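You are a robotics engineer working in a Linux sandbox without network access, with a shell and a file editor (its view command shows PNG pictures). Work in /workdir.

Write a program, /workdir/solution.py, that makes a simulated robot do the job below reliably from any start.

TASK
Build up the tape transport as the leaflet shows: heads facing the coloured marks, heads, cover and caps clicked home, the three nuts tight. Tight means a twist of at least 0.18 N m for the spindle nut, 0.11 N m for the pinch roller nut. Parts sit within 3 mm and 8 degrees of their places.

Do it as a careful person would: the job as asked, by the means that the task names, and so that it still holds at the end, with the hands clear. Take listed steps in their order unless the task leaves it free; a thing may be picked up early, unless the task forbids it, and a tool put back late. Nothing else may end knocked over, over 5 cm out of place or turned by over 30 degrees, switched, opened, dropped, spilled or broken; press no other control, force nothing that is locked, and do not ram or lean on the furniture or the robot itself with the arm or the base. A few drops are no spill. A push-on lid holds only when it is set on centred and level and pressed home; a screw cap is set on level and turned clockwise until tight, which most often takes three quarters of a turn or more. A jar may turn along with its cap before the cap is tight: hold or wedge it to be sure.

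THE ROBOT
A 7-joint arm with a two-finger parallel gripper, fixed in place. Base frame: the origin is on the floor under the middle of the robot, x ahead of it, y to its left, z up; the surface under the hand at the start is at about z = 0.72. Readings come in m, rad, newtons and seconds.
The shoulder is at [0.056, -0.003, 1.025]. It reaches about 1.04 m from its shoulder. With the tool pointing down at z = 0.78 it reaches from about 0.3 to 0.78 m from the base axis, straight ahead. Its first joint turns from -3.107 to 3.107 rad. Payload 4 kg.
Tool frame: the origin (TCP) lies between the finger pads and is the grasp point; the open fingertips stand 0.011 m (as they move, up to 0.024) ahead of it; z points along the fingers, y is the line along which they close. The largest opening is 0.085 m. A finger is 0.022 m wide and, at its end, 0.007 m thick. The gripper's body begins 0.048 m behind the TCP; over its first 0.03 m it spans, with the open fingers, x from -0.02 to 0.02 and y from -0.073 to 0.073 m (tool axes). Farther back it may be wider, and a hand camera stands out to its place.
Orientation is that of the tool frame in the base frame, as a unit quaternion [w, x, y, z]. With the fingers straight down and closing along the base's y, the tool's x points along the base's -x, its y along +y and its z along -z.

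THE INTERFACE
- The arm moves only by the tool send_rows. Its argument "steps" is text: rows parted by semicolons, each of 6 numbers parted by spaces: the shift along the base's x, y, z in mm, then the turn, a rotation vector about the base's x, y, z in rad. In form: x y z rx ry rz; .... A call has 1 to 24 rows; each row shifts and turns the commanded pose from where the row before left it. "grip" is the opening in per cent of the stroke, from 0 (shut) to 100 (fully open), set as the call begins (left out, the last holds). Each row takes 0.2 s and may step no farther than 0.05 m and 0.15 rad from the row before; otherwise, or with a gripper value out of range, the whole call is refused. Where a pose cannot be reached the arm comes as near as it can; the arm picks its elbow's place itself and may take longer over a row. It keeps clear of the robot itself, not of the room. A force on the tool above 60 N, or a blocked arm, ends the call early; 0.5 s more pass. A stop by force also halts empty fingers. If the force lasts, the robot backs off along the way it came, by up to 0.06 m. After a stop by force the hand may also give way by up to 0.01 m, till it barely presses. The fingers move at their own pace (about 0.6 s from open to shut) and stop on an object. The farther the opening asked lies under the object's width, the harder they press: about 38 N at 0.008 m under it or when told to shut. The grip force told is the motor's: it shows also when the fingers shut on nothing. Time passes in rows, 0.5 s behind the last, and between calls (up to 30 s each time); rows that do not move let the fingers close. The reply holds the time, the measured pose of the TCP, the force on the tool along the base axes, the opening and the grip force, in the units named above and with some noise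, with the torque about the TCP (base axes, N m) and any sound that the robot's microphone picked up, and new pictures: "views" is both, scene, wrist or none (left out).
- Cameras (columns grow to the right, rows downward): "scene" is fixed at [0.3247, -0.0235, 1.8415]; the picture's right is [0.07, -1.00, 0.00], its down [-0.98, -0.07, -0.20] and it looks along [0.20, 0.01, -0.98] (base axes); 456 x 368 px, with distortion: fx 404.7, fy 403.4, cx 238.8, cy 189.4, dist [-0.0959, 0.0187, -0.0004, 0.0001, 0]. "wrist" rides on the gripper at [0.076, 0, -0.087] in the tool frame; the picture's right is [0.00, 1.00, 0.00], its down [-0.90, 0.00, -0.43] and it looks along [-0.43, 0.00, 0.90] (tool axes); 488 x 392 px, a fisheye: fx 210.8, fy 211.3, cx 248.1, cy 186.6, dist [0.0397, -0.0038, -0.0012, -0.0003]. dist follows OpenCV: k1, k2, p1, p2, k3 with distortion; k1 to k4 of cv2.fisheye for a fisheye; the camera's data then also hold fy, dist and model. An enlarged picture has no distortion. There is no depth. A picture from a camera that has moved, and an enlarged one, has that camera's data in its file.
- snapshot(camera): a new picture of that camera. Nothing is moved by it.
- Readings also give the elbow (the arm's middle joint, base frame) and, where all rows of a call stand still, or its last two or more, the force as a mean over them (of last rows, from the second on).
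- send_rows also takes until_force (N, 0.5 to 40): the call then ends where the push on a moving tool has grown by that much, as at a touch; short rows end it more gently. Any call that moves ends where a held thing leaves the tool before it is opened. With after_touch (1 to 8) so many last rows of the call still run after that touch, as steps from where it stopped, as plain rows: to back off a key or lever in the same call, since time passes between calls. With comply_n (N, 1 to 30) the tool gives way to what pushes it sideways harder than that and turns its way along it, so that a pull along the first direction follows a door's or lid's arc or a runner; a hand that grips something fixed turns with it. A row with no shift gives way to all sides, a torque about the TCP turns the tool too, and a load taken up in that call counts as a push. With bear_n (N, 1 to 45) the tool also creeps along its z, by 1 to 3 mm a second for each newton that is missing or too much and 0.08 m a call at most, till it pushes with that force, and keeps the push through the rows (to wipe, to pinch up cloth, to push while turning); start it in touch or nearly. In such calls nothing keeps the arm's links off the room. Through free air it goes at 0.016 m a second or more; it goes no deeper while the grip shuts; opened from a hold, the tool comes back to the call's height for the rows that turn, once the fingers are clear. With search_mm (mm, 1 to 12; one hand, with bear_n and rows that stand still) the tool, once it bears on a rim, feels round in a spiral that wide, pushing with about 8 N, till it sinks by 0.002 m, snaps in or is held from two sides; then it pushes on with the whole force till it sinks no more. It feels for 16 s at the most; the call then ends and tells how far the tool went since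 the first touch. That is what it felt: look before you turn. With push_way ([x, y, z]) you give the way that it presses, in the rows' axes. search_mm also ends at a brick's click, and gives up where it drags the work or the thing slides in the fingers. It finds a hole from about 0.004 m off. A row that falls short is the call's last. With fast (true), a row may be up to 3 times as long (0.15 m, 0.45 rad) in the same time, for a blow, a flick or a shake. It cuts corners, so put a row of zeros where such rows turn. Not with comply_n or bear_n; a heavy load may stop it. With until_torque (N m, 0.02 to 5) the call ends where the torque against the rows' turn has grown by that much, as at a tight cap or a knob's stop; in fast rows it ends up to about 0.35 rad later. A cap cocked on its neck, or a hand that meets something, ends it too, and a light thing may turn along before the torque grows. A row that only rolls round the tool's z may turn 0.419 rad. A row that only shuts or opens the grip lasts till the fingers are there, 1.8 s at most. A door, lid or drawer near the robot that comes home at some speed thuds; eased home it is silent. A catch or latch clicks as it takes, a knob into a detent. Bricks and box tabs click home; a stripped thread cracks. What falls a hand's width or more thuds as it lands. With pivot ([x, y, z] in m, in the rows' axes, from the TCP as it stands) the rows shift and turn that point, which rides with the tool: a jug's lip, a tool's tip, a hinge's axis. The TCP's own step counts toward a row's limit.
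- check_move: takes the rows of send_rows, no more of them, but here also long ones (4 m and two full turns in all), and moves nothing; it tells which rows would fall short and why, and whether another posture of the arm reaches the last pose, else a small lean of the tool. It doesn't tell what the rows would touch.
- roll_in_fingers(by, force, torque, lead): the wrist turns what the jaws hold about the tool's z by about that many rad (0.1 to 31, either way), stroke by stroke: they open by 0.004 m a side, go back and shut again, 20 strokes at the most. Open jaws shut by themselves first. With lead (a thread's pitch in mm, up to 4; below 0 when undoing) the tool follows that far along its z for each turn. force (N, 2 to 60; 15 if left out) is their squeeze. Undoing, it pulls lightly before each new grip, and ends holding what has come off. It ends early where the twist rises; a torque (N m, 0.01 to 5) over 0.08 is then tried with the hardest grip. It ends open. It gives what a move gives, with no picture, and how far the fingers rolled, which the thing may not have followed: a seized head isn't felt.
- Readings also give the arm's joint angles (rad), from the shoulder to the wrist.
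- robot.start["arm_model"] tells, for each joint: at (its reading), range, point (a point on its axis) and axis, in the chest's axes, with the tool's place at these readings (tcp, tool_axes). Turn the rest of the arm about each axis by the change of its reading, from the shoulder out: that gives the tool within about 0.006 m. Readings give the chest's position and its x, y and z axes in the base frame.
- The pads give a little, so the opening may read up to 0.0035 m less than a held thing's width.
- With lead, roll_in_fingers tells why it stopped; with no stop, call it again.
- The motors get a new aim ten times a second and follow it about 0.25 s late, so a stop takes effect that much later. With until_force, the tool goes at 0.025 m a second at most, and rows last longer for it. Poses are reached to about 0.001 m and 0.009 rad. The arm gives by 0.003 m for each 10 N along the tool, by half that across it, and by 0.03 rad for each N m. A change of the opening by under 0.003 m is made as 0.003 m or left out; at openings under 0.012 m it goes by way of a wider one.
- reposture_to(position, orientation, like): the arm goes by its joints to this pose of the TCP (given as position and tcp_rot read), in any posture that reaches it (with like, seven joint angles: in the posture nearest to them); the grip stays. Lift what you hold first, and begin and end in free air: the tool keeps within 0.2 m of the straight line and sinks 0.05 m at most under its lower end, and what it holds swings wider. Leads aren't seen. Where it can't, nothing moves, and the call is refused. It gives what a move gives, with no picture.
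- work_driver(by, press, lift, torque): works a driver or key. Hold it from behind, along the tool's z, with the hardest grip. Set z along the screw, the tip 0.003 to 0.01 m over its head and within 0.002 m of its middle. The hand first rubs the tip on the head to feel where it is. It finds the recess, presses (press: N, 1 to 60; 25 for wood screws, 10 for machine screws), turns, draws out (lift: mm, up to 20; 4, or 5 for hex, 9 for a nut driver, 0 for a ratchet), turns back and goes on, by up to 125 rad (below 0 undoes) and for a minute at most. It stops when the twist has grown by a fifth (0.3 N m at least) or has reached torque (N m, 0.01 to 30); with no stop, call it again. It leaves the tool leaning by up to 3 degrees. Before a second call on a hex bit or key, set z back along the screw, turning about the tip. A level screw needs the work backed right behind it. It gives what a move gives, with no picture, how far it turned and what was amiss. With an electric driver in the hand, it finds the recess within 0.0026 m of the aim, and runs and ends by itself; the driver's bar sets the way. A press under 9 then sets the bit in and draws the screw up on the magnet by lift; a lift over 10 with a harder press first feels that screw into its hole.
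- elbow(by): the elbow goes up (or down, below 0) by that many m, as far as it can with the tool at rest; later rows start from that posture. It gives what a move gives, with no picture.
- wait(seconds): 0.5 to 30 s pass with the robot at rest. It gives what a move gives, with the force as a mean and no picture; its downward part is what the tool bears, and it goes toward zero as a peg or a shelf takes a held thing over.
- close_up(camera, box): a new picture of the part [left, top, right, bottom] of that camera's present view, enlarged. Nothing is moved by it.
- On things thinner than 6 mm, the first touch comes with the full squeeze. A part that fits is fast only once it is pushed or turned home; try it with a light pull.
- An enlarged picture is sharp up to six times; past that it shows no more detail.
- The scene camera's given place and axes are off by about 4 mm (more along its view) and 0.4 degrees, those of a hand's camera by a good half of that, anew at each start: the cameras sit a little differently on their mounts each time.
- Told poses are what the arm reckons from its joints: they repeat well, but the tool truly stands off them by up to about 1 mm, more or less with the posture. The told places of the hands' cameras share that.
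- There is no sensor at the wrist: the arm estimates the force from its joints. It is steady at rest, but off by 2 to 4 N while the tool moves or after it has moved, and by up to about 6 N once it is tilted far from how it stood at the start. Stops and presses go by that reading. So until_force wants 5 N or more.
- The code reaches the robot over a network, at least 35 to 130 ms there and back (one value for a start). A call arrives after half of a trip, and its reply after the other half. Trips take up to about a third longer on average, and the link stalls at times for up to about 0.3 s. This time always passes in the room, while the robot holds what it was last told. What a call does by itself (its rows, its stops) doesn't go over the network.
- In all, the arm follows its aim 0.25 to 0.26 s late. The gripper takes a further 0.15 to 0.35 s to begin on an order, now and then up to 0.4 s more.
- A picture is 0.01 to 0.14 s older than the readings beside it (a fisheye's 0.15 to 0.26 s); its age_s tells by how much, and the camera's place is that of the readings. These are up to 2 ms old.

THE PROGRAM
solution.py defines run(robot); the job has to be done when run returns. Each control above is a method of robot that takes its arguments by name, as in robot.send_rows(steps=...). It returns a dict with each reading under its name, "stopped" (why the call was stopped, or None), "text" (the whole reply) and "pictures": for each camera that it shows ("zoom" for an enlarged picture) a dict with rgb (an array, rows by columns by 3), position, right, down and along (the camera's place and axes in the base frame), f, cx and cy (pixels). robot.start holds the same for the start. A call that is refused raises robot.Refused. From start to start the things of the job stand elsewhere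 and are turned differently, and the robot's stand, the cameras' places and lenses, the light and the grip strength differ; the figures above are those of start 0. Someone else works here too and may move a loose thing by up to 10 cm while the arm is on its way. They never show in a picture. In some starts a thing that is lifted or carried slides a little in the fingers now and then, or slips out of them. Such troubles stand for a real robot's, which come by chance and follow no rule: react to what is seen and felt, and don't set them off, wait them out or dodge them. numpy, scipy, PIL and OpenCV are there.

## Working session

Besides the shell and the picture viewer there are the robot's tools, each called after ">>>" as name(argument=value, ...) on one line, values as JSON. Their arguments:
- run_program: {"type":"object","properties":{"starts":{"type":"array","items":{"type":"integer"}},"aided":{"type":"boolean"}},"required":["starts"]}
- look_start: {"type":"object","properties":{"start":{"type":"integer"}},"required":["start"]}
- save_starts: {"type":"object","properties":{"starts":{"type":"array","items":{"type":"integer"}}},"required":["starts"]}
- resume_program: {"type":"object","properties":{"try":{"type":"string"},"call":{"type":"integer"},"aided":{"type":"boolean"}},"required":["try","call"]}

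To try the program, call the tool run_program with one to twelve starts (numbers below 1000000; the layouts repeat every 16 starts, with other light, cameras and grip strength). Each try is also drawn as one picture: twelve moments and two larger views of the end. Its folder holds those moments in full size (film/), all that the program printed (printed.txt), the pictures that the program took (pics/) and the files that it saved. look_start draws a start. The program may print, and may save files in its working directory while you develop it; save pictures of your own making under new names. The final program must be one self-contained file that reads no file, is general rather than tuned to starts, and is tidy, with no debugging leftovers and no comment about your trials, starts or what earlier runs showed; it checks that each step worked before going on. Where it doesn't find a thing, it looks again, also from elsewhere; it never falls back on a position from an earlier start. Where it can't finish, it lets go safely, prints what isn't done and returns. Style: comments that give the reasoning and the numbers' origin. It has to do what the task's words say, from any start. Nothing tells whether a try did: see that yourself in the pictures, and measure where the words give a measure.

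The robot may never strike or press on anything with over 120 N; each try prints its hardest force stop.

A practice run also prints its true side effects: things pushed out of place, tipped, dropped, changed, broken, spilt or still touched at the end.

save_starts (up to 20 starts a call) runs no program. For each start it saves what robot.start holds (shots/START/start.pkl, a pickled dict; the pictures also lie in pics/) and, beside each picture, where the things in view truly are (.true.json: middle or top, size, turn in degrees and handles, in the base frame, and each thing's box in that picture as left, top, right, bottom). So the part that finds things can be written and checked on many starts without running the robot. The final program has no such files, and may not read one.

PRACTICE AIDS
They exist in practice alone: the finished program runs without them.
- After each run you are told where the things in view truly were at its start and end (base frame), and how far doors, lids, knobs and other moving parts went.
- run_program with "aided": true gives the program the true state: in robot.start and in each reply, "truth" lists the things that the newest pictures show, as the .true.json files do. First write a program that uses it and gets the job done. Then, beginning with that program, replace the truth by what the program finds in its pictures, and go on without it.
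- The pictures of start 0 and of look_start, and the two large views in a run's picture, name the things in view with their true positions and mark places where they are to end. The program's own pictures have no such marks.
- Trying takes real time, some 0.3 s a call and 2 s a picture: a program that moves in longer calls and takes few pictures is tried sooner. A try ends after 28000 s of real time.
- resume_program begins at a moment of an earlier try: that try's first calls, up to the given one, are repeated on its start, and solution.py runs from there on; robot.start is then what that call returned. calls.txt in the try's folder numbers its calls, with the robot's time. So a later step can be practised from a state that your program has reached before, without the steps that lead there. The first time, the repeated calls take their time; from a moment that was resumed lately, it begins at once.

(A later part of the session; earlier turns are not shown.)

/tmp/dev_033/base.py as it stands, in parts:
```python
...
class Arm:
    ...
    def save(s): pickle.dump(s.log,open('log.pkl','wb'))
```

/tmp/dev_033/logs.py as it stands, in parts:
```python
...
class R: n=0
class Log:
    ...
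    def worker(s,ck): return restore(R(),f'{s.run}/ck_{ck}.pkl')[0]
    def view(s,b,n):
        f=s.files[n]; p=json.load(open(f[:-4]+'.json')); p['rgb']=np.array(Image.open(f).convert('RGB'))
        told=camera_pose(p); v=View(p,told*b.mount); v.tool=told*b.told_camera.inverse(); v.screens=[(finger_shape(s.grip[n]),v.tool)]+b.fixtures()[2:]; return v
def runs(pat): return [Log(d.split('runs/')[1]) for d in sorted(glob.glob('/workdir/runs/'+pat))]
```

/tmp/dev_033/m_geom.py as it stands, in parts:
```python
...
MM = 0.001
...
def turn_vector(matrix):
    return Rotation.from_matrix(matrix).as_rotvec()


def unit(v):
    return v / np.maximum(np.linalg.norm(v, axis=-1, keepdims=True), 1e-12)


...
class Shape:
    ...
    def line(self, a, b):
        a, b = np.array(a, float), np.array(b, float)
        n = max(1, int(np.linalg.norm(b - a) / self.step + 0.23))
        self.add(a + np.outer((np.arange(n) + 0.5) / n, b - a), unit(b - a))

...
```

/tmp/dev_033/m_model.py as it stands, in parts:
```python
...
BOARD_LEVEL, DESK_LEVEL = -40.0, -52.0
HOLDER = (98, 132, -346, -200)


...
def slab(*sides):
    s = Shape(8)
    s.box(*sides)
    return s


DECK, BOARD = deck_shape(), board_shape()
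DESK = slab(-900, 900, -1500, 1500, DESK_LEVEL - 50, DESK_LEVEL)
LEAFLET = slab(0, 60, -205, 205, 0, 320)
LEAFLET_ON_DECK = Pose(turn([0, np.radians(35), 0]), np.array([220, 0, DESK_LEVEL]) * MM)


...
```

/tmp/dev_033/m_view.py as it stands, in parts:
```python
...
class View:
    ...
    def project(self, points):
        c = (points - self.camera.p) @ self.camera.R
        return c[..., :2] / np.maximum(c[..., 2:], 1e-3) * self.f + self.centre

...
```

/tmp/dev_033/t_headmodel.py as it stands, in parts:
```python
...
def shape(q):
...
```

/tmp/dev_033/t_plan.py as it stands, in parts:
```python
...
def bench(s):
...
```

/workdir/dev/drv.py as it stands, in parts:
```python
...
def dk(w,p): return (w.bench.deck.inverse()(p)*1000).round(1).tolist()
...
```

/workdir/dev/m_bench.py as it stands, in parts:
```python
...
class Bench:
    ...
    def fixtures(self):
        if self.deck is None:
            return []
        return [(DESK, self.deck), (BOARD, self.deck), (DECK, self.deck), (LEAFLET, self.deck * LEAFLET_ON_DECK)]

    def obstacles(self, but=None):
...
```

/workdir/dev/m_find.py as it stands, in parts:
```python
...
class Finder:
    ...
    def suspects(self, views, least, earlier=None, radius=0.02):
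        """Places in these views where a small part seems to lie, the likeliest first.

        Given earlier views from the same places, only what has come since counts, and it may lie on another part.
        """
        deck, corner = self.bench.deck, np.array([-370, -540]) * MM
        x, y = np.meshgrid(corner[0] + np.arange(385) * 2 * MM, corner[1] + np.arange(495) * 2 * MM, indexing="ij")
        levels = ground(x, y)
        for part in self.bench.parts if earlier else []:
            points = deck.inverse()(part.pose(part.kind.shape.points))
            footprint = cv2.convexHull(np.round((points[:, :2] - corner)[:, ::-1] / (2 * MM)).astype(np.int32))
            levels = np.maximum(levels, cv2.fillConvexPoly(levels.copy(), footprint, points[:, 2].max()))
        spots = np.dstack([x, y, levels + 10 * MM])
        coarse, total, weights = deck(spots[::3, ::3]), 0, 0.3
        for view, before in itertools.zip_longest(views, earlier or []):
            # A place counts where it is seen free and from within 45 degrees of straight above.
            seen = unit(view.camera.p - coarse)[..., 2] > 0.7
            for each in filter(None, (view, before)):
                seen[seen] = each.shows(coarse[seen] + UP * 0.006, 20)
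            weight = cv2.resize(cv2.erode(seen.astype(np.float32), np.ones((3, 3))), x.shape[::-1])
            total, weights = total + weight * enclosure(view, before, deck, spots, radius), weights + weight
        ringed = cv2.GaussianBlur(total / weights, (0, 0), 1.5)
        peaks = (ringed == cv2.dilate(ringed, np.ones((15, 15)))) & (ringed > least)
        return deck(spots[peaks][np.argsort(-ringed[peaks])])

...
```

```bash
cd /workdir; grep -n -E "^(91[0-9]|92[0-4]) " runs/035_start11/log.txt | cut -c1-260; ls runs/035_start11 | head -20; ls runs/035_start11/film
```

```text
1193:910 [2101s cpu0.0] close_up {'camera': 'wrist', 'box': [167, 17, 400, 233]}
1194:911 [2102s cpu0.1] send_rows {'grip': 14.12, 'n': 9, 'd': [-191.23, -13.73, -0.49, -0.0, -0.01, 0.26]} -> [0.2368, 0.3664, 0.9689] F[0.4, -1.6, -0.6] w0.0123 g0.0 j=[0.8, 0.2, -0.5, 2.0, 0.3, 0.8, -1.7] 
1195:912 [2103s cpu0.0] close_up {'camera': 'wrist', 'box': [169, 17, 401, 234]}
1196:913 [2103s cpu0.1] send_rows {'grip': 14.12, 'n': 9, 'd': [-4.12, 202.72, 4.06, 0.04, 0.05, 0.01]} -> [0.2323, 0.5689, 0.9724] F[0.0, -1.4, -0.1] w0.0123 g0.1 j=[1.1, 0.6, -0.4, 1.4, 0.4, 1.0, -1.8] 
1197:914 [2104s cpu0.0] close_up {'camera': 'wrist', 'box': [171, 7, 408, 224]}
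1198:915 [2105s cpu0.1] send_rows {'grip': 14.12, 'n': 9, 'd': [203.56, 29.92, 6.01, 0.04, 0.06, -0.52]} -> [0.4359, 0.5992, 0.9785] F[0.0, -0.2, -1.1] w0.0123 g0.0 j=[0.9, 0.9, -0.3, 0.8, 0.3, 1.3, -1.9] 
1199:916 [2106s cpu0.0] close_up {'camera': 'wrist', 'box': [163, 0, 408, 212]}
1200:917 [2106s cpu0.0] send_rows {'grip': 14.12, 'n': 9, 'd': [189.82, -2.85, -5.66, 0.06, -0.3, 0.23]} -> [0.6253, 0.5964, 0.9729] F[0.3, -1.6, -1.7] w0.0123 g0.0 j=[0.8, 1.0, -0.3, 0.6, 0.4, 1.0, -1.5] 
1201:918 [2108s cpu0.0] close_up {'camera': 'wrist', 'box': [216, 19, 434, 260]}
1202:919 [2111s cpu2.9] send_rows {'grip': 70.59, 'n': 11, 'd': [203.15, -62.58, -144.2, -0.07, -0.36, 0.17]} -> [0.7964, 0.5486, 0.845] F[-1.1, -3.5, -1.5] w0.0597 g0.0 j=[0.6, 1.3, -0.3, 0.7, 0.5, 0.5, -1.2] stops so far: 1, the hardest at 65 N | stopped in 
1205:920 [2113s cpu0.0] send_rows {'n': 4, 'd': [-18.18, -11.74, 20.77, 0.0, 0.0, 0.0]} -> [0.7789, 0.5359, 0.8671] F[1.4, -2.4, -1.7] w0.0597 g0.1 j=[0.6, 1.2, -0.2, 0.8, 0.5, 0.4, -1.2] stops so far: 1, the hardest at 65 N
1207:921 [2114s cpu0.2] send_rows {'grip': 14.12, 'n': 24, 'd': [-292.25, -630.99, 75.52, 0.02, 0.53, -1.07]} -> [0.4852, -0.0944, 0.9416] F[1.5, -0.8, -0.9] w0.012 g0.1 j=[-0.4, 0.2, -0.2, 2.0, 0.0, 0.6, -1.2] stops so far: 1, the hardest at 65 N
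1208:922 [2116s cpu0.0] send_rows {'grip': 14.12, 'n': 10, 'd': [-97.42, -210.33, 25.17, -0.03, 0.07, -0.47]} -> [0.3877, -0.3049, 0.9663] F[1.4, -0.4, -1.9] w0.012 g0.1 j=[-0.8, 0.2, -0.0, 1.9, 0.0, 0.7, -1.1] stops so far: 1, the hardest at 65 N
1209:923 [2117s cpu0.0] close_up {'camera': 'wrist', 'box': [162, 32, 388, 248]}
1210:924 [2118s cpu0.1] send_rows {'grip': 14.12, 'n': 8, 'd': [165.27, 5.47, 0.49, -0.01, 0.01, 0.26]} -> [0.5536, -0.2993, 0.9666] F[-0.2, -0.6, -2.7] w0.012 g0.0 j=[-0.6, 0.5, -0.1, 1.5, 0.1, 0.9, -1.1] stops so far: 1, the hardest at 65 N
0052_sight.png
0083_sight.png
0098_sight.png
0106_held.png
0119_sight.png
0128_held.png
0141_sight.png
0152_held.png
0160_sight.png
0168_sight.png
0178_held.png
0192_sight.png
0216_sight.png
0227_held.png
0242_sight.png
0251_held.png
0258_sight.png
0269_sight.png
0293_sight.png
0301_held.png
00_0s.png
01_57s.png
02_147s.png
03_219s.png
04_342s.png
05_527s.png
06_818s.png
07_1063s.png
08_1312s.png
09_1534s.png
10_1890s.png
11_2233s.png
```

View /workdir/start0/pics/000_scene.png

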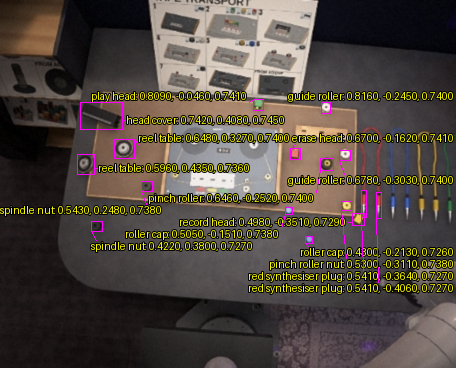

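```bash
cd /workdir/dev; sed -n 1202,1206p ../runs/035_start11/log.txt | cut -c1-600; cat > t_hit.py <<'E'
from logs import *
L=Log('035_start11')
ims=[np.array(Image.open(L.files[n]).convert('RGB').resize((488,488))) for n in (916,918)]
im=np.array(Image.open(L.dir+'/film/11_2233s.png').convert('RGB')); print(im.shape)
im=cv2.resize(im,(int(im.shape[1]*488/im.shape[0]),488))
Image.fromarray(np.clip(np.hstack(ims+[im])*1.5,0,255).astype(np.uint8)).save('/workdir/v/a.png')
w=L.worker(L.inspects[-1]['ck']); print(w.bench.deck.p, turn_vector(w.bench.deck.R))
print(dk(w,np.array([0.7964, 0.5486, 0.845])))
E
python t_hit.py
```

```text
919 [2111s cpu2.9] send_rows {'grip': 70.59, 'n': 11, 'd': [203.15, -62.58, -144.2, -0.07, -0.36, 0.17]} -> [0.7964, 0.5486, 0.845] F[-1.1, -3.5, -1.5] w0.0597 g0.0 j=[0.6, 1.3, -0.3, 0.7, 0.5, 0.5, -1.2] stops so far: 1, the hardest at 65 N | stopped in row 10: the force on the tool passed its limit at 65 N (the readings are from after the stop); the commanded pose is now the measured one
# PRINT the hand didn't arrive (stopped in row 10: the force on the tool passed its limit at 65 N (the readings are from after the stop); the commanded pose is now the measured one); trying again
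# SETBACK None | stops so far: 1, the hardest at 65 N | stopped in row 10: the force on the tool passed its limit at 65 N (the readings are from after the stop); the c
920 [2113s cpu0.0] send_rows {'n': 4, 'd': [-18.18, -11.74, 20.77, 0.0, 0.0, 0.0]} -> [0.7789, 0.5359, 0.8671] F[1.4, -2.4, -1.7] w0.0597 g0.1 j=[0.6, 1.2, -0.2, 0.8, 0.5, 0.4, -1.2] stops so far: 1, the hardest at 65 N
# RECOVERED None
(400, 640, 3)
[0.57330906 0.03879691 0.77200058] [-6.93795593e-15  2.03756146e-14 -1.64157352e-03]
[222.3, 510.2, 73.0]
```

View /workdir/v/a.png

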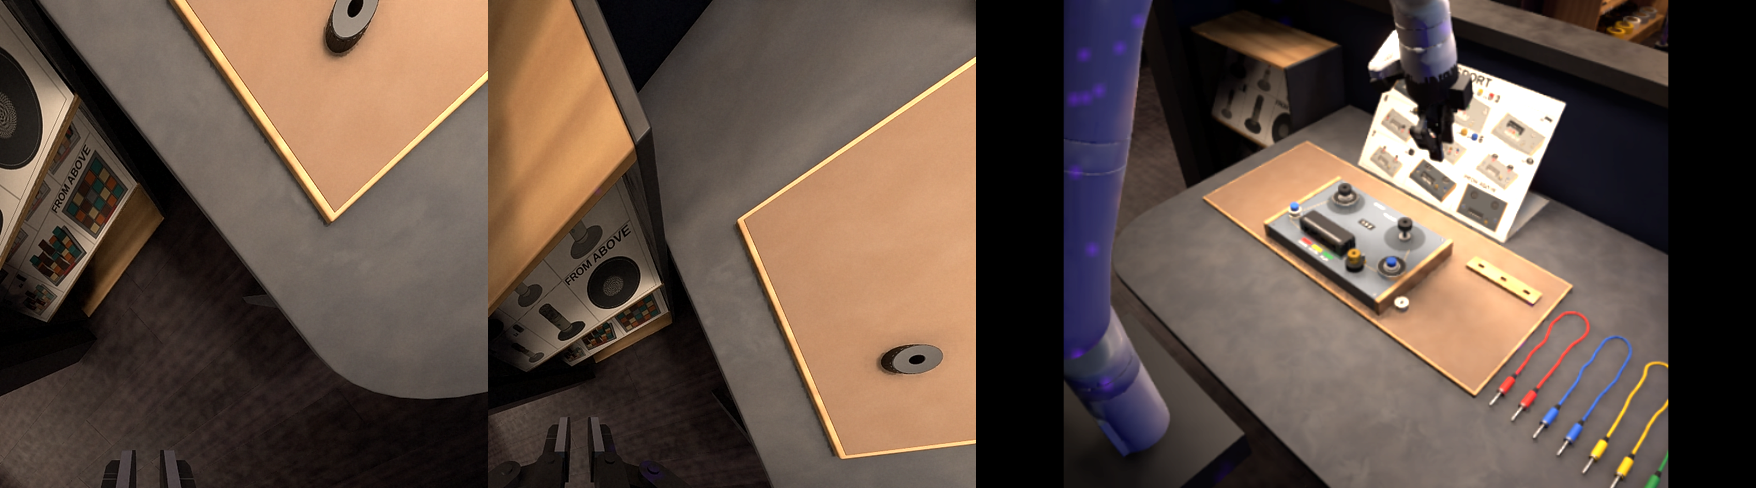

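```bash
cd /workdir/dev; cat > t_hit.py <<'E'
from logs import *
L=Log('035_start11')
w=L.worker(L.inspects[-1]['ck']); b=w.bench
ns=[n for n in L.ups if dk(w,L.view(b,n).camera.p)[1]>330 and dk(w,L.view(b,n).camera.p)[0]>60][:12]
for n in ns+[918]: print(n,dk(w,L.view(b,n).camera.p))
ims=[np.array(Image.open(L.files[n]).convert('RGB')) for n in (ns[0],918)]
print([i.shape for i in ims])
ims=[cv2.resize(cv2.copyMakeBorder(i,0,488-i.shape[0],0,488-i.shape[1],0),(976,976)) for i in ims]
Image.fromarray(np.clip(np.hstack(ims)*1.7,0,255).astype(np.uint8)).save('/workdir/v/a.png')
E
python t_hit.py; sed -n 1,60p m_view.py
```

```text
44 [139.9, 400.5, 289.1]
337 [94.5, 341.1, 206.1]
484 [139.0, 400.9, 289.1]
851 [142.1, 400.8, 289.3]
918 [81.1, 491.2, 289.4]
951 [141.3, 401.3, 290.1]
1020 [79.0, 491.2, 289.6]
918 [81.1, 491.2, 289.4]
[(488, 488, 3), (488, 488, 3)]
from m_geom import *


# ---------------------------------------------------------------- pictures and fitting

def camera_pose(picture):
    """The told pose of a picture's camera: x right, y down, z along the view."""
    axes = np.array([picture["right"], picture["down"], picture["along"]], float).T
    return Pose(Rotation.from_matrix(axes).as_matrix(), picture["position"])


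class View:
    """An enlarged (so undistorted) picture, its camera, and the things known to stand in the way."""

    def __init__(self, picture, camera, screens=()):
        self.rgb = np.ascontiguousarray(picture["rgb"])
        self.camera = camera
        self.f, self.centre = picture["f"], np.array([picture["cx"], picture["cy"]])
        self.screens = list(screens)
        self.tensors = {}

    def project(self, points):
        c = (points - self.camera.p) @ self.camera.R
        return c[..., :2] / np.maximum(c[..., 2:], 1e-3) * self.f + self.centre

    def scale(self, point):
        """Pixels per metre at this point."""
        return self.f / max((point - self.camera.p) @ self.camera.z, 0.02)

    def shows(self, points, margin=3):
        uv = self.project(points)
        seen = np.all((uv > margin) & (uv < np.array(self.rgb.shape[1::-1]) - 1 - margin), 1)
        for shape, pose in self.screens:
            back = pose.inverse()
            seen[seen] = ~shape.hides(back(points[seen]), back(self.camera.p), 0.5 * MM)
        return seen

    def tensor(self, blur):
        if blur not in self.tensors:
            self.tensors[blur] = edge_tensor(self.rgb, blur)
        return self.tensors[blur]


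def edge_tensor(rgb, blur):
    """Colour gradients of the log picture (the hand's shadow scales brightness), as a double-angle vector.

    The 12 grey levels added keep the grain in dark places down; blur / 3.2 makes a gradient as long as its step is high.
    """
    smooth = cv2.GaussianBlur(np.log(rgb.astype(np.float32) + 12), (0, 0), blur)
    gx, gy = (cv2.Sobel(smooth, cv2.CV_32F, dx, 1 - dx) * (blur / 3.2) for dx in (1, 0))
    return np.dstack([(gx * gx - gy * gy).mean(2), 2 * (gx * gy).mean(2)])


def sample(image, pixels):
    pixels = np.asarray(pixels, np.float32)
    flat = pixels.reshape(-1, 1, 2) if pixels.ndim == 2 else pixels
    out = cv2.remap(image, flat, None, cv2.INTER_LINEAR, borderMode=cv2.BORDER_REPLICATE)
    return out.reshape(pixels.shape[:-1] + image.shape[2:])
```

View /workdir/v/a.png

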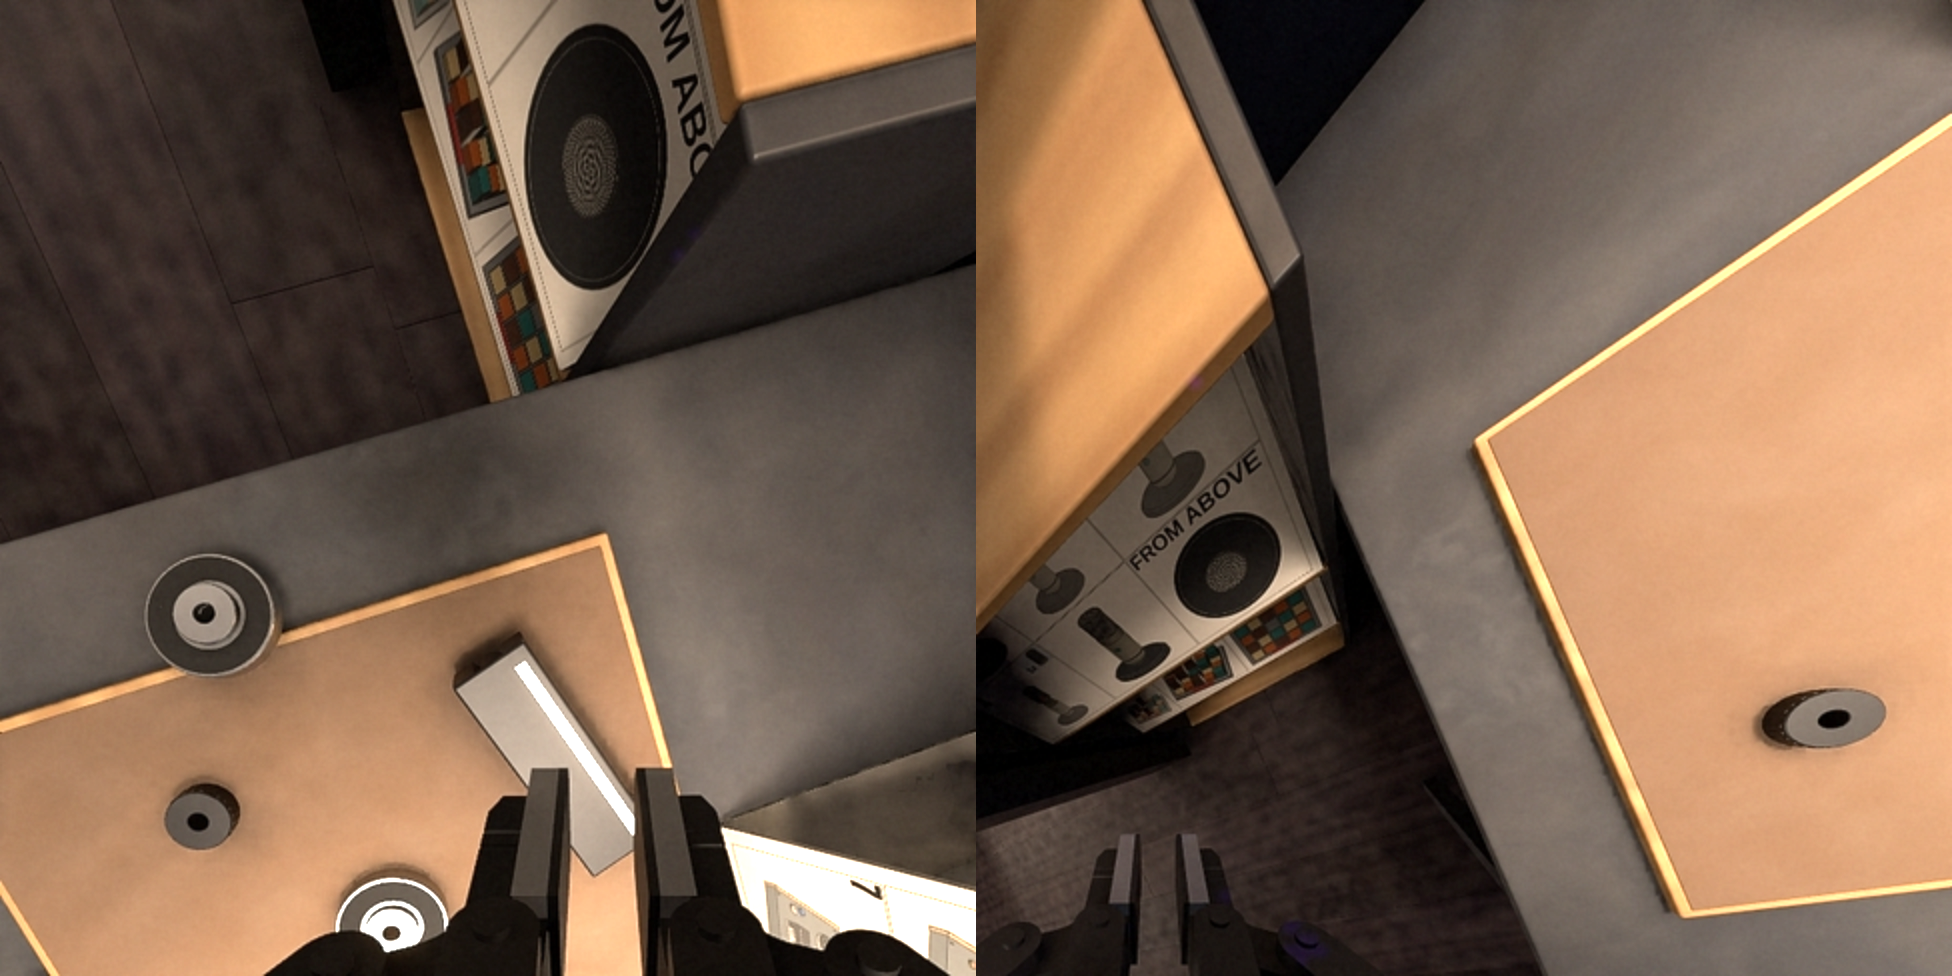

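```bash
cd /workdir/dev; cat > t_hit.py <<'E'
from logs import *
L=Log('035_start11')
w=L.worker(L.inspects[-1]['ck']); b=w.bench
def ray(v,uv): return v.camera.p, v.camera.R@unit(np.r_[(np.array(uv)/2-.25-v.centre)/v.f,1])
def tri(rs):
    A=sum(np.eye(3)-np.outer(d,d) for p,d in rs); c=sum((np.eye(3)-np.outer(d,d))@p for p,d in rs); x=np.linalg.solve(A,c)
    return x,[round(np.linalg.norm(np.cross(x-p,d))*1000,1) for p,d in rs]
a,c=L.view(b,44),L.view(b,918)
x,e=tri([ray(a,(755,158)),ray(c,(326,256))]); print(dk(w,x),e)
def on(v,uv,z): p,d=ray(v,uv); return dk(w,p+d*(z-p[2])/d[2])
print('side edge',on(a,(975,104),x[2]),on(c,(1190-976,0),x[2]),'front',on(c,(0,612),x[2]))
print('desk back',on(c,(1424-976,0),.72),on(c,(1280-976,182),.72))
cx=np.array(dk(w,x))*MM
ims=[]
for L in runs('035_start*'):
    w=L.worker(L.inspects[0]['ck']); b=w.bench
    n=L.over[0]['ups'][14]; v=L.view(b,n); im=np.clip(v.rgb*1.5,0,255).astype(np.uint8).copy()
    for d in ([.2,0,0],[0,.2,0],[0,0,-.2]):
        P=v.project(b.deck(np.array([cx,cx+d]))).astype(int); cv2.line(im,tuple(P[0].tolist()),tuple(P[1].tolist()),(0,255,0),1)
    ims.append(cv2.resize(im,(330,330))); print(L.run,b.deck.p.round(3),turn_vector(b.deck.R).round(3)[2])
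Image.fromarray(np.vstack([np.hstack(ims[i:i+4]) for i in (0,4,8)])).save('/workdir/v/a.png')
E
python t_hit.py
```

```text
[221.6, 455.5, 126.7] [np.float64(0.5), np.float64(0.5)]
side edge [274.6, 455.2, 126.7] [310.3, 455.5, 126.7] front [222.9, 649.9, 126.7]
desk back [423.9, 327.5, -52.0] [423.0, 411.3, -52.0]
035_start0 [0.623 0.04  0.773] -0.001
035_start1 [ 0.572 -0.161  0.772] -0.003
035_start10 [0.572 0.24  0.773] -0.001
035_start11 [0.573 0.039 0.772] -0.002
035_start2 [0.573 0.09  0.773] -0.002
035_start3 [0.574 0.04  0.773] -0.0
035_start4 [0.573 0.19  0.773] -0.001
035_start5 [0.622 0.089 0.772] -0.004
035_start6 [0.573 0.039 0.772] 0.001
035_start7 [0.574 0.039 0.772] -0.001
035_start8 [0.573 0.039 0.772] -0.001
035_start9 [0.574 0.14  0.772] -0.003
```

View /workdir/v/a.png

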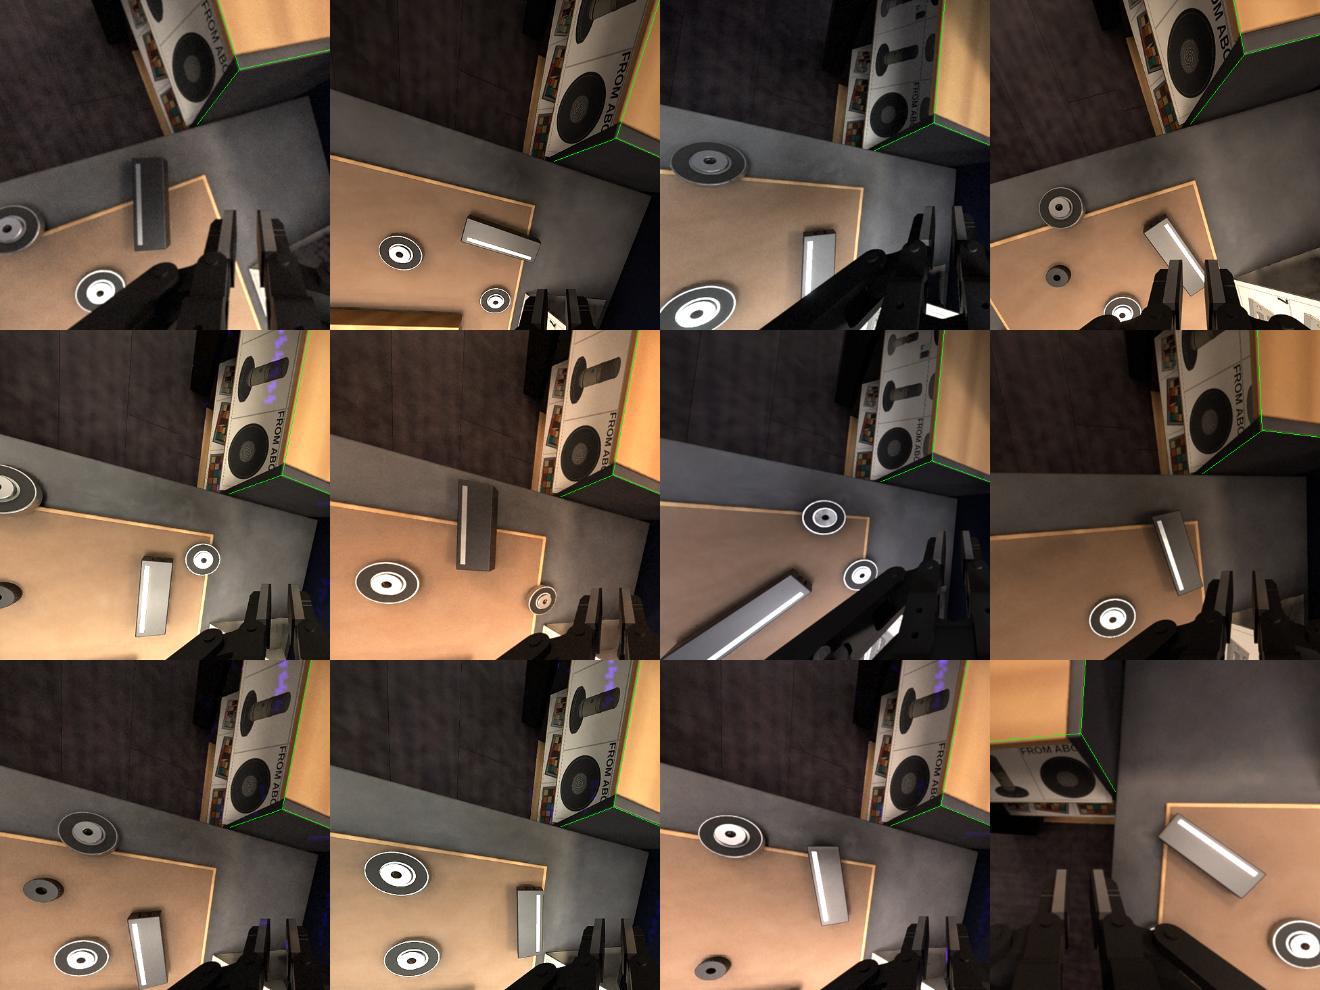

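```bash
cd /workdir/dev; python - <<'E'
import re
s=open('m_model.py').read()
s=s.replace('''DESK = slab(-900, 900, -1500, 1500, DESK_LEVEL - 50, DESK_LEVEL)
''','''DESK = slab(-900, 900, -1500, 1500, DESK_LEVEL - 50, DESK_LEVEL)
# A wall runs along the desk's far edge, and a shelf unit stands at its left edge.
WALL, SHELVES = slab(DESK_FAR, 600, -1500, 1500, DESK_LEVEL, 400), slab(220, 600, 454, 900, -300, 128)
''')
s=s.replace('''HOLDER = (98, 132, -346, -200)
''','''DESK_NEAR, DESK_FAR, DESK_LEFT = -368, 423, 446
HOLDER = (98, 132, -346, -200)
''')
open('m_model.py','w').write(s)
s=open('m_bench.py').read()
s=s.replace('''        return [(DESK, self.deck), (BOARD, self.deck), (DECK, self.deck), (LEAFLET, self.deck * LEAFLET_ON_DECK)]
''','''        return [(shape, self.deck) for shape in (DESK, BOARD, DECK, WALL, SHELVES)] + [(LEAFLET, self.deck * LEAFLET_ON_DECK)]
''')
open('m_bench.py','w').write(s)
s=open('m_find.py').read()
s=s.replace('''        deck, corner = self.bench.deck, np.array([-370, -540]) * MM
        x, y = np.meshgrid(corner[0] + np.arange(385) * 2 * MM, corner[1] + np.arange(495) * 2 * MM, indexing="ij")
''','''        deck, corner = self.bench.deck, np.array([DESK_NEAR, -540]) * MM
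        x, y = np.meshgrid(np.arange(DESK_NEAR, DESK_FAR - 10, 2) * MM, np.arange(-540, DESK_LEFT + 5, 2) * MM, indexing="ij")
''')
open('m_find.py','w').write(s)
E
grep -n "fixtures()\|obstacles(" m_*.py; sed -n 14,175p m_geom.py; cat m_plan.py
```

```text
m_bench.py:29:    def obstacles(self, but=None):
m_bench.py:30:        return self.fixtures() + [(part.kind.shape, part.pose) for part in self.parts if part is not but]
m_bench.py:44:        obstacles = self.obstacles(but)
m_bench.py:103:        balls, obstacles = hand_balls(STROKE), self.obstacles()
m_bench.py:117:                view.screens += self.fixtures()[2:] + [(part.kind.shape, part.pose) for part in self.parts if part.fitted]
m_find.py:180:        return max(0.0, -self.bench.clearance(balls, pose, self.bench.fixtures()[2:]))
m_plan.py:94:    things = [(shape, pose, 0) for shape, pose in bench.fixtures()]
m_work.py:42:        view.screens += self.bench.obstacles(but=part)[2:]
m_work.py:204:                                   self.bench.obstacles(but=self.part))
# ---------------------------------------------------------------- geometry

def turn(vector):
    return Rotation.from_rotvec(vector).as_matrix()


def turn_vector(matrix):
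    return Rotation.from_matrix(matrix).as_rotvec()


def unit(v):
    return v / np.maximum(np.linalg.norm(v, axis=-1, keepdims=True), 1e-12)


def angle(a, b):
    return float(np.arccos(np.clip(unit(a) @ unit(b), -1, 1)))


def swing(a, b):
    """The least turn that takes direction a to direction b."""
    axis = np.cross(a, b)
    if np.linalg.norm(axis) < 1e-9:
        axis = np.cross(a, np.roll(a, 1) + [0.1, 0.2, 0.3])
    return turn(unit(axis) * angle(a, b))


class Pose:
    """A rigid placement: points go by R, then by p."""

    def __init__(self, R=np.eye(3), p=(0, 0, 0)):
        self.R, self.p = np.array(R, float), np.array(p, float)

    def __mul__(self, other):
        return Pose(self.R @ other.R, self(other.p))

    def __call__(self, points):
        return np.asarray(points) @ self.R.T + self.p

    def inverse(self):
        return Pose(self.R.T, -self.R.T @ self.p)

    def shifted(self, by):
        return Pose(self.R, self.p + by)

    def nudged(self, step):
        """Shifted by step[:3] and turned about its own origin by step[3:]."""
        return Pose(turn(step[3:]) @ self.R, self.p + step[:3])

    @property
    def z(self):
        return self.R[:, 2]


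class Shape:
    """A thing as convex solids, which hide what is behind them, and the edges that show in a picture.

    It is described in mm and kept in m. Edges are sampled every `step` mm.
    """

    def __init__(self, step=2.0):
        self.step = step
        self.points, self.tangents = np.zeros((0, 3)), np.zeros((0, 3))
        self.solids = []      # each: outward normals, offsets
        self.bounds = []      # each solid's least and greatest corner
        self.barrels = []     # x, y, radius, z from, z to: their outline depends on the view

    def add(self, points, tangents):
        self.points = np.vstack([self.points, points * MM])
        self.tangents = np.vstack([self.tangents, np.broadcast_to(tangents, points.shape)])

    def line(self, a, b):
        a, b = np.array(a, float), np.array(b, float)
        n = max(1, int(np.linalg.norm(b - a) / self.step + 0.23))
        self.add(a + np.outer((np.arange(n) + 0.5) / n, b - a), unit(b - a))

    def loop(self, corners):
        for a, b in zip(corners, np.roll(corners, 1, 0)):
            self.line(a, b)

    def rect(self, x0, x1, y0, y1, z):
        self.loop([(x0, y0, z), (x1, y0, z), (x1, y1, z), (x0, y1, z)])

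    def ring(self, r, z, x=0, y=0):
        a = np.linspace(0, 2 * np.pi, max(8, int(2 * np.pi * r / self.step)), endpoint=False)
        self.add(np.c_[x + r * np.cos(a), y + r * np.sin(a), z + 0 * a], np.c_[-np.sin(a), np.cos(a), 0 * a])

    def prism(self, outline, z0, z1):
        """A solid without edges over a convex, anticlockwise outline."""
        outline = np.array(outline, float)
        side = unit(np.roll(outline, -1, 0) - outline)
        normals = np.vstack([np.c_[side[:, 1], -side[:, 0], 0 * side[:, 0]], UP, -UP])
        offsets = np.r_[np.sum(normals[:-2, :2] * outline, 1), z1, -z0]
        self.solids.append((normals, offsets * MM))
        self.bounds.append((np.r_[outline.min(0), z0] * MM, np.r_[outline.max(0), z1] * MM))

    def block(self, x0, x1, y0, y1, z0, z1):
        self.prism([(x0, y0), (x1, y0), (x1, y1), (x0, y1)], z0, z1)

    def box(self, x0, x1, y0, y1, z0, z1):
        self.block(x0, x1, y0, y1, z0, z1)
        self.rect(x0, x1, y0, y1, z0)
        self.rect(x0, x1, y0, y1, z1)
        for x in (x0, x1):
            for y in (y0, y1):
                self.line((x, y, z0), (x, y, z1))

    def barrel(self, r, z0, z1, x=0, y=0, rings=(0, 1)):
        """An upright cylinder; rings tells which of its ends (0 lower, 1 upper) show as edges."""
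        a = np.linspace(0, 2 * np.pi, 16, endpoint=False)
        self.prism(np.c_[x + r * np.cos(a), y + r * np.sin(a)], z0, z1)
        self.barrels.append(np.array([x, y, r, z0, z1]) * MM)
        for end in rings:
            self.ring(r, (z0, z1)[end], x, y)

    def edges(self, eye):
        """All edge points and tangents for an eye at this place in the shape's frame."""
        points, tangents = [self.points], [self.tangents]
        for x, y, r, z0, z1 in self.barrels:
            n = max(1, int((z1 - z0) / (self.step * MM) + 0.23))
            z = z0 + (z1 - z0) * (np.arange(n) + 0.5) / n
            bearing = np.arctan2(eye[1] - y, eye[0] - x)
            half = np.arccos(min(1.0, r / max(np.hypot(eye[0] - x, eye[1] - y), 1e-9)))
            for a in (bearing - half, bearing + half):
                points.append(np.c_[x + r * np.cos(a) + 0 * z, y + r * np.sin(a) + 0 * z, z])
                tangents.append(np.tile(UP, (n, 1)))
        return np.vstack(points), np.vstack(tangents)

    def hides(self, points, eye, grow=-0.12 * MM):
        """Which of the points have one of the solids, grown by this much, between them and the eye."""
        hidden = np.zeros(len(points), bool)
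        for normals, offsets in self.solids:
            here = points @ normals.T - offsets - grow
            rate = (normals @ eye - offsets - grow) - here
            at = -here / np.where(np.abs(rate) < 1e-12, 1e-12, rate)
            enter = np.where(rate < 0, at, 0).max(1)
            leave = np.where(rate >= 0, at, 1).min(1)
            hidden |= np.maximum(enter, 0) < np.minimum(leave, 1)
        return hidden

    def gaps(self, centres, radii, limit):
        """For each solid, its least gap to each set of balls (3, balls, sets), up to the limit; too small off a corner."""
        least = np.full((len(self.solids), centres.shape[2]), limit)
        lowest, highest = (centres - radii[:, None]).min(1), (centres + radii[:, None]).max(1)
        for row, (normals, offsets), (low, high) in zip(least, self.solids, self.bounds):
            sets = np.flatnonzero(np.all((lowest < high[:, None] + limit) & (highest > low[:, None] - limit), 0))
            if not len(sets):
                continue
            points = centres[..., sets]
            rough = np.linalg.norm(points - np.clip(points, low[:, None, None], high[:, None, None]), axis=0)
            near = rough - radii[:, None] < limit
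            distance = (normals @ points[:, near] - offsets[:, None]).max(0)
            rough[near] = np.where(distance > 0, np.maximum(distance, rough[near]), distance)
            row[sets] = np.minimum((rough - radii[:, None]).min(0), limit)
        return least

    def gap(self, centres, radii):
        return self.gaps(centres.T[..., None], radii, 0.04).min()
from m_find import *
from scipy.spatial import cKDTree


# ---------------------------------------------------------------- choosing how to hold a part
# Costs only rank the choices. A full, upright grip with room all round comes to 1 or 2, a leaning or cramped one to
# 6 or more, which is where putting the part down for a second grip begins to pay; each further grip is reckoned at 30.

class Holds:
    """All ways to hold a kind of part: tool poses in the part's frame, each with its width and a cost.

    A grip is a closing axis, the width along it, and the line or patch (mm) that the pads can bear on.
    """

    def __init__(self, grips, wanted, shifts, flips=(1, -1)):
        found = []
        for closing, width, contact, extra in grips:
            closing, middle = np.array(closing, float), contact.mean(0)
            first = -UP if closing[2] == 0 else X
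            for lean, flip in itertools.product(np.radians(np.arange(-180, 180, 5)), flips):
                z, y = turn(closing * lean) @ first, closing * flip
                R = np.c_[np.cross(y, z), y, z]
                for depth, shift in itertools.product(np.arange(-1, 13, 1.0), shifts):
                    tip = middle + R @ [shift, 0, depth]
                    local = (contact - tip) @ R
                    share = np.mean((np.abs(local[:, 0]) < 10.5) & (local[:, 2] < -0.3) & (local[:, 2] > -30))
                    if share >= wanted:
                        found.append((R, tip * MM - z * tip_ahead(width * MM), width * MM,
                                      extra + 3 * (1 - share) ** 2 + (shift / 10) ** 2 + 0.02 * depth))
        self.R, self.p, self.width, self.cost = map(np.array, zip(*found))

    def pose(self, i):
        return Pose(self.R[i], self.p[i])


@functools.cache
def holds_for(kind):
    if kind is HEAD:
        along = np.arange(1.5, 21)
        return Holds([(X, 23, lattice(-0.5, 0, along), 0), (Y, 18, lattice((-3, 1.5, 6), 0, along), 0.5),
                      (UP, 29, lattice(0, np.arange(-5, 5.1), 7.55), 1.5)], 0.55, (-6, -3, 0, 3, 6))
    if kind is COVER:
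        grips = [(X, 38, lattice(0, (y - 4, y, y + 4), np.arange(19, 29)), abs(y) / 12) for y in (0, -32, 32)]
        # Fallen on its top, it can be taken by a leg; on its side, from top to bottom, by its back wall or a leg.
        grips += [(X, 38, lattice(0, (y - 4, y, y + 4), np.arange(2, 16)), 5) for y in (-51, 51)]
        grips += [(UP, 29, lattice(x + np.arange(-4, 5), (y - 4, y, y + 4), 14.5), 3 + abs(y) / 12)
                  for x, y in ((14, 0), (14, -32), (14, 32), (-14, -51), (-14, 51))]
        return Holds(grips, 0.6, (0,))
    _, _, radius, _, height = max(kind.shape.barrels, key=lambda barrel: (barrel[2], barrel[4])) / MM
    grips = [(Y, 2 * radius, lattice(0, 0, np.arange(0.5, height, 0.5)), 0)]
    if kind is not REEL_TABLE:
        # One that has rolled against something may have only its faces free.
        grips.append((UP, 2 * kind.middle[2] / MM, circle(min(radius - 2, 8), kind.middle[2] / MM, 16), 3))
    return Holds(grips, 0.5, (-8, -4, 0, 4, 8), (1,))


def alike(kind, pose, reversible):
    """The poses that can't be told from this one: a round part's turns about its axis, with its y level to begin with."""
    if kind in (HEAD, COVER):
        return [pose]
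    middle, turns = pose(kind.middle), []
    for z in [z for z in (pose.z, -pose.z) if z[2] > -0.5] if reversible else [pose.z]:
        y = unit(np.cross(z, UP if abs(z[2]) < 0.999 else middle))
        turns += [np.c_[np.cross(y, z), y, z] @ turn(UP * spin) for spin in np.radians(np.arange(0, 360, 10))]
    return [Pose(R, middle - R @ kind.middle) for R in turns]


def askew(part):
    """Poses that a part out of easy reach is turned into by fingers that come askew as they close, and their costs."""
    middle, poses, costs = part.middle, [], []
    for yaw, lean in itertools.product((-0.4, -0.2, 0, 0.2, 0.4), (0, -0.17)):
        T = turn(UP * yaw) @ turn(np.cross(UP, unit(middle * [1, 1, 0])) * lean)
        for pose in alike(part.kind, part.pose, part.kind.reversible)[::3]:
            poses.append(Pose(T @ pose.R, middle - T @ pose.R @ part.kind.middle))
            costs.append(4 + 10 * (yaw ** 2 + 3 * lean ** 2))
    return poses, np.array(costs)


# Free places on the deck's plate, between the head block and the reels, to put a part down for a better grip.
PARKING = [(18, 0), (70, 0), (0, 45), (0, -45), (-5, 115), (5, -105)]
# A quarter turn in one grip often brings a finger onto the plate, so a part may also be left just past its tipping
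# point, to sink onto its next face. These are the directions that then point up; a round part can lie on its side too.
SINKING = [X, unit(UP + 0.3 * X), unit(UP + 0.6 * X)]
UNSTEADY = {HEAD: [], COVER: [unit(UP + 0.7 * X), unit(UP - 0.7 * X)],
            **dict.fromkeys((CAP, PINCH_NUT, SPINDLE_NUT), SINKING + [unit(X - 0.3 * UP)])}
SPREAD = 0.012      # how much wider than a part the fingers come down round it
LET_GO = 0.007      # and how much they open to leave it


def gaps_round(bench, part, centres, radii):
    """Gaps from sets of balls (3, balls, sets) to the cords and to every solid but the part's own."""
    limit, flat = 0.01, centres.reshape(3, -1)
    low, high = flat.min(1) - radii.max() - limit, flat.max(1) + radii.max() + limit
    things = [(shape, pose, 0) for shape, pose in bench.fixtures()]
    # Loose parts are less surely placed than fitted ones, so they get 2 mm more.
    things += [(other.kind.shape, other.pose, 0 if other.fitted else 2 * MM) for other in bench.parts
               if other is not part and np.all(np.abs(other.middle - (low + high) / 2) < (high - low) / 2 + other.kind.radius)]
    gaps = [shape.gaps((pose.R.T @ (flat - pose.p[:, None])).reshape(centres.shape), radii + margin, limit)
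            for shape, pose, margin in things]
    if len(bench.cords):
        distance = cKDTree(bench.cords).query(flat.T, distance_upper_bound=0.016)[0].reshape(centres.shape[1:])
        gaps.append(np.minimum((distance - radii[:, None]).min(0), limit)[None])
    return np.vstack(gaps)


class Costs:
    """The cost of each hold (rows) with the part at each of some poses (columns); infinite where the hand can't be.

    At first only the fingertips' corners are tested, which gives a bound. The whole hand is tested when asked for.
    """

    def __init__(self, bench, part, holds, poses, spread, allowed=True, extra=0.0, shunned=()):
        self.bench, self.part, self.holds, self.spread = bench, part, holds, spread
        self.R, self.p = np.array([pose.R for pose in poses]), np.array([pose.p for pose in poses])
        rows, columns = np.nonzero((holds.R[:, :, 2] @ self.R[:, 2].T < -0.45) & np.reshape(allowed, (-1, 1)))
        R, p = self.hand(rows, columns)
        fine = bench.arm.reaches(R, p) & bench.arm.reaches(R, p - 0.03 * R[..., 2]) & bench.arm.reaches(R, p + 0.03 * UP, -0.006)
        self.base = np.full((len(holds.cost), len(poses)), np.inf)
        strain = 0.1 * bench.arm.roll(R, p) ** 2 + 0.2 * bench.arm.posture(p, R[..., 2])[1] ** 2
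        for failed in shunned:
            strain += 4 * (np.abs(R[..., 1] @ failed.R[:, 1]) > 0.9) * (R[..., 2] @ failed.z > 0.97)
        self.base[rows, columns] = np.where(fine, 3 * (1 + R[:, 2, 2]) + strain, np.inf)
        self.base += extra
        self.cost, self.tested = self.base.copy(), np.isinf(self.base)
        self.test(rows[fine], columns[fine], False)
        self.whole = self, np.arange(len(poses))

    def hand(self, rows, columns):
        R = self.R[columns]
        return R @ self.holds.R[rows], np.einsum("nij,nj->ni", R, self.holds.p[rows]) + self.p[columns]

    def test(self, rows, columns, whole):
        for width in np.unique(self.holds.width[rows]):
            balls = hand_balls(width + self.spread)
            if whole:
                # The open hand, and the fingertips once more where they end up and on their way in.
                balls = np.vstack([balls, hand_balls(width)[TIPS], balls[TIPS] - [0, 0, 0.012, 0]])
            else:
                balls = balls[TIP_CORNERS]
            at = rows[self.holds.width[rows] == width], columns[self.holds.width[rows] == width]
            R, p = self.hand(*at)
            gaps = gaps_round(self.bench, self.part, balls[:, :3] @ R.transpose(1, 2, 0) + p.T[:, None], balls[:, 3])
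            crowding = 1.5 * np.sum(np.exp(-gaps / 0.002) - np.exp(-5), 0)
            self.cost[at] = np.where(gaps.min(0) > 1.2 * MM, self.base[at] + crowding, np.inf)
            self.tested[at] = whole | np.isinf(self.cost[at])


def cheapest(extra, *tables):
    """The least sum of a hold's extra cost and its costs in the tables, each (table, columns); that hold; its columns."""
    while True:
        total = extra + sum(table.cost[:, columns].min(1) for table, columns in tables)
        rows = np.argsort(total)[:80]
        picks = [columns[table.cost[np.ix_(rows, columns)].argsort(1)[:, :3]] for table, columns in tables]
        if np.isinf(total[rows[0]]) or all(table.tested[rows[0], pick[0, 0]] for (table, _), pick in zip(tables, picks)):
            return total[rows[0]], rows[0], [pick[0, 0] for pick in picks]
        for (table, _), pick in zip(tables, picks):
            i, j = np.nonzero(~table.tested[rows[:, None], pick] & np.isfinite(total[rows, None]))
            table.test(rows[i], pick[i, j], True)


def parking(bench, part):
    """Poses at the first free parking place, lying every way that the part can, and their upward directions."""
    kind, lying = part.kind, part.pose.R[2]
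    ways = kind.rests + UNSTEADY.get(kind, SINKING)
    if kind is COVER and lying[2] < -0.7:
        ways = ways + [Y, -Y]      # on its top it is too flat to tip sideways, so it goes over its end
    if kind not in (HEAD, COVER):
        lying = np.array([np.hypot(*lying[:2]), 0, abs(lying[2]) if kind.reversible else lying[2]])
    # Hemmed in, it may allow only a grip that can't turn it over, so it can also be put down just as it lies.
    ways = ways + [lying] * all(angle(up, lying) > 0.15 for up in ways)
    for x, y in PARKING:
        poses, ups = [], []
        for up in ways:
            for R in spun([up], 24):
                under = -((kind.shape.points - kind.middle) @ R[2]).min()
                poses.append(bench.deck * Pose(R, np.array([x * MM, y * MM, under]) - R @ kind.middle))
                ups.append(up)
        centres = np.array([pose(kind.shape.points[::3]) for pose in poses]).T
        centres[2] = np.maximum(centres[2], bench.deck.p[2] + 6.5 * MM)
        free = np.flatnonzero(gaps_round(bench, part, centres, np.full(centres.shape[1], 6 * MM)).min(0) > 0)
        if len(free) > 0.2 * len(poses):
            return [poses[i] for i in free], [ups[i] for i in free]
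    raise Setback("no free place to put a part down")


Plan = collections.namedtuple("Plan", "hold width spread met target final cost")


def plan(bench, part, goal, most_lean, shunned=()):
    """A hold with its width and spread, the part's pose as that hold meets it, and the pose to take it to.

    That is final if one hold does for taking and fitting; otherwise it is the parking pose from which it gets on best.
    Grasps like the shunned ones, which have failed, cost more. There is no plan where no grip gets at the part.
    """
    kind, holds = part.kind, holds_for(part.kind)
    goals, square = alike(kind, goal, False), -holds.R[:, 2, 2]
    fitting = Costs(bench, part, holds, goals, LET_GO, square > np.cos(most_lean + 0.01), 6 * (1 - square[:, None])).whole
    best = Plan(*[None] * 6, np.inf)
    for (poses, extra), spread in ((alike(kind, part.pose, kind.reversible), 0.0), SPREAD), (askew(part), 2 * SPREAD):
        if best.cost < 12:
            break
        taking = Costs(bench, part, holds, poses, spread, extra=extra, shunned=shunned).whole
        cost, i, (j, k) = cheapest(holds.cost, taking, fitting)
        if cost < best.cost:
            best = Plan(holds.pose(i), holds.width[i], spread, poses[j], goals[k], True, cost)
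        if best.cost < 6:
            break
        places, ups = parking(bench, part)
        leaving = Costs(bench, part, holds, places, LET_GO, np.isfinite(taking[0].cost).any(1))
        retaking = Costs(bench, part, holds, places, SPREAD, np.isfinite(fitting[0].cost).any(1))
        for k, (place, up) in enumerate(zip(places, ups)):
            column = np.array([k])
            # A part that needs turning over gets there by steps, each with its top a quarter turn nearer to up.
            further = 30 + 10 * angle(up, UP) + 20 * (up @ part.pose.R[2] > 0.9 and part.pose.p[2] > bench.deck.p[2] - 0.005)
            onward = 2 + min(further, cheapest(holds.cost, (retaking, column), fitting)[0]) + 12 * np.arccos(min(1, np.abs(up).max()))
            if onward < best.cost:
                cost, i, (j, _) = cheapest(holds.cost + onward, taking, (leaving, column))
                if cost < best.cost:
                    best = Plan(holds.pose(i), holds.width[i], spread, poses[j], place, False, cost)
    return best if np.isfinite(best.cost) else None


def dragging(bench, part):
    """For a part that no grip gets at: a pose of the shut hand on its top, and a level pull that takes both into the open."""
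    points, pulls, balls = part.pose(part.kind.shape.points[::3]), circle(0.024, 0, 24), hand_balls(0)
    top = np.r_[part.middle[:2], points[:, 2].max()]
    points[:, 2] = np.maximum(points[:, 2], points[:, 2].min() + 0.01)      # what it stands on isn't in its way
    cost = 5 * np.linalg.norm((top + pulls)[:, :2], axis=1)
    for share in (0.2, 0.6, 1):
        cost += np.exp(-gaps_round(bench, part, points.T[..., None] + share * pulls.T[:, None], 0 * points[:, 0]) / 0.004).sum(0)
    # Nor is it to be drawn over an edge.
    cost += 2 * (ground(*bench.deck.inverse()(top + 1.5 * pulls).T[:2]) < ground(*bench.deck.inverse()(top)[:2]))
    R = np.array([facing(yaw, unit(np.cross(top, UP)) * lean) for lean in np.radians([0, 15, 30, -15])
                  for yaw in np.radians(np.arange(0, 360, 15))])
    for pull, aside in itertools.product(pulls[np.argsort(cost)[:6]], (0, 0.15, 0.3, 0.45)):
        p, fine = top + aside * pull - R[..., 2] * tip_ahead(0), True
        for end in (p - UP * 2 * MM, p + pull):
            gaps = gaps_round(bench, part, balls[:, :3] @ R.transpose(1, 2, 0) + end.T[:, None], balls[:, 3])
            fine &= bench.arm.reaches(R, end) & (gaps.min(0) > 1.2 * MM)
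        if fine.any():
            i = np.argmax(fine)
            return Pose(R[i], p[i]), pull
    raise Setback(f"no way to get at the {part.name}")
```

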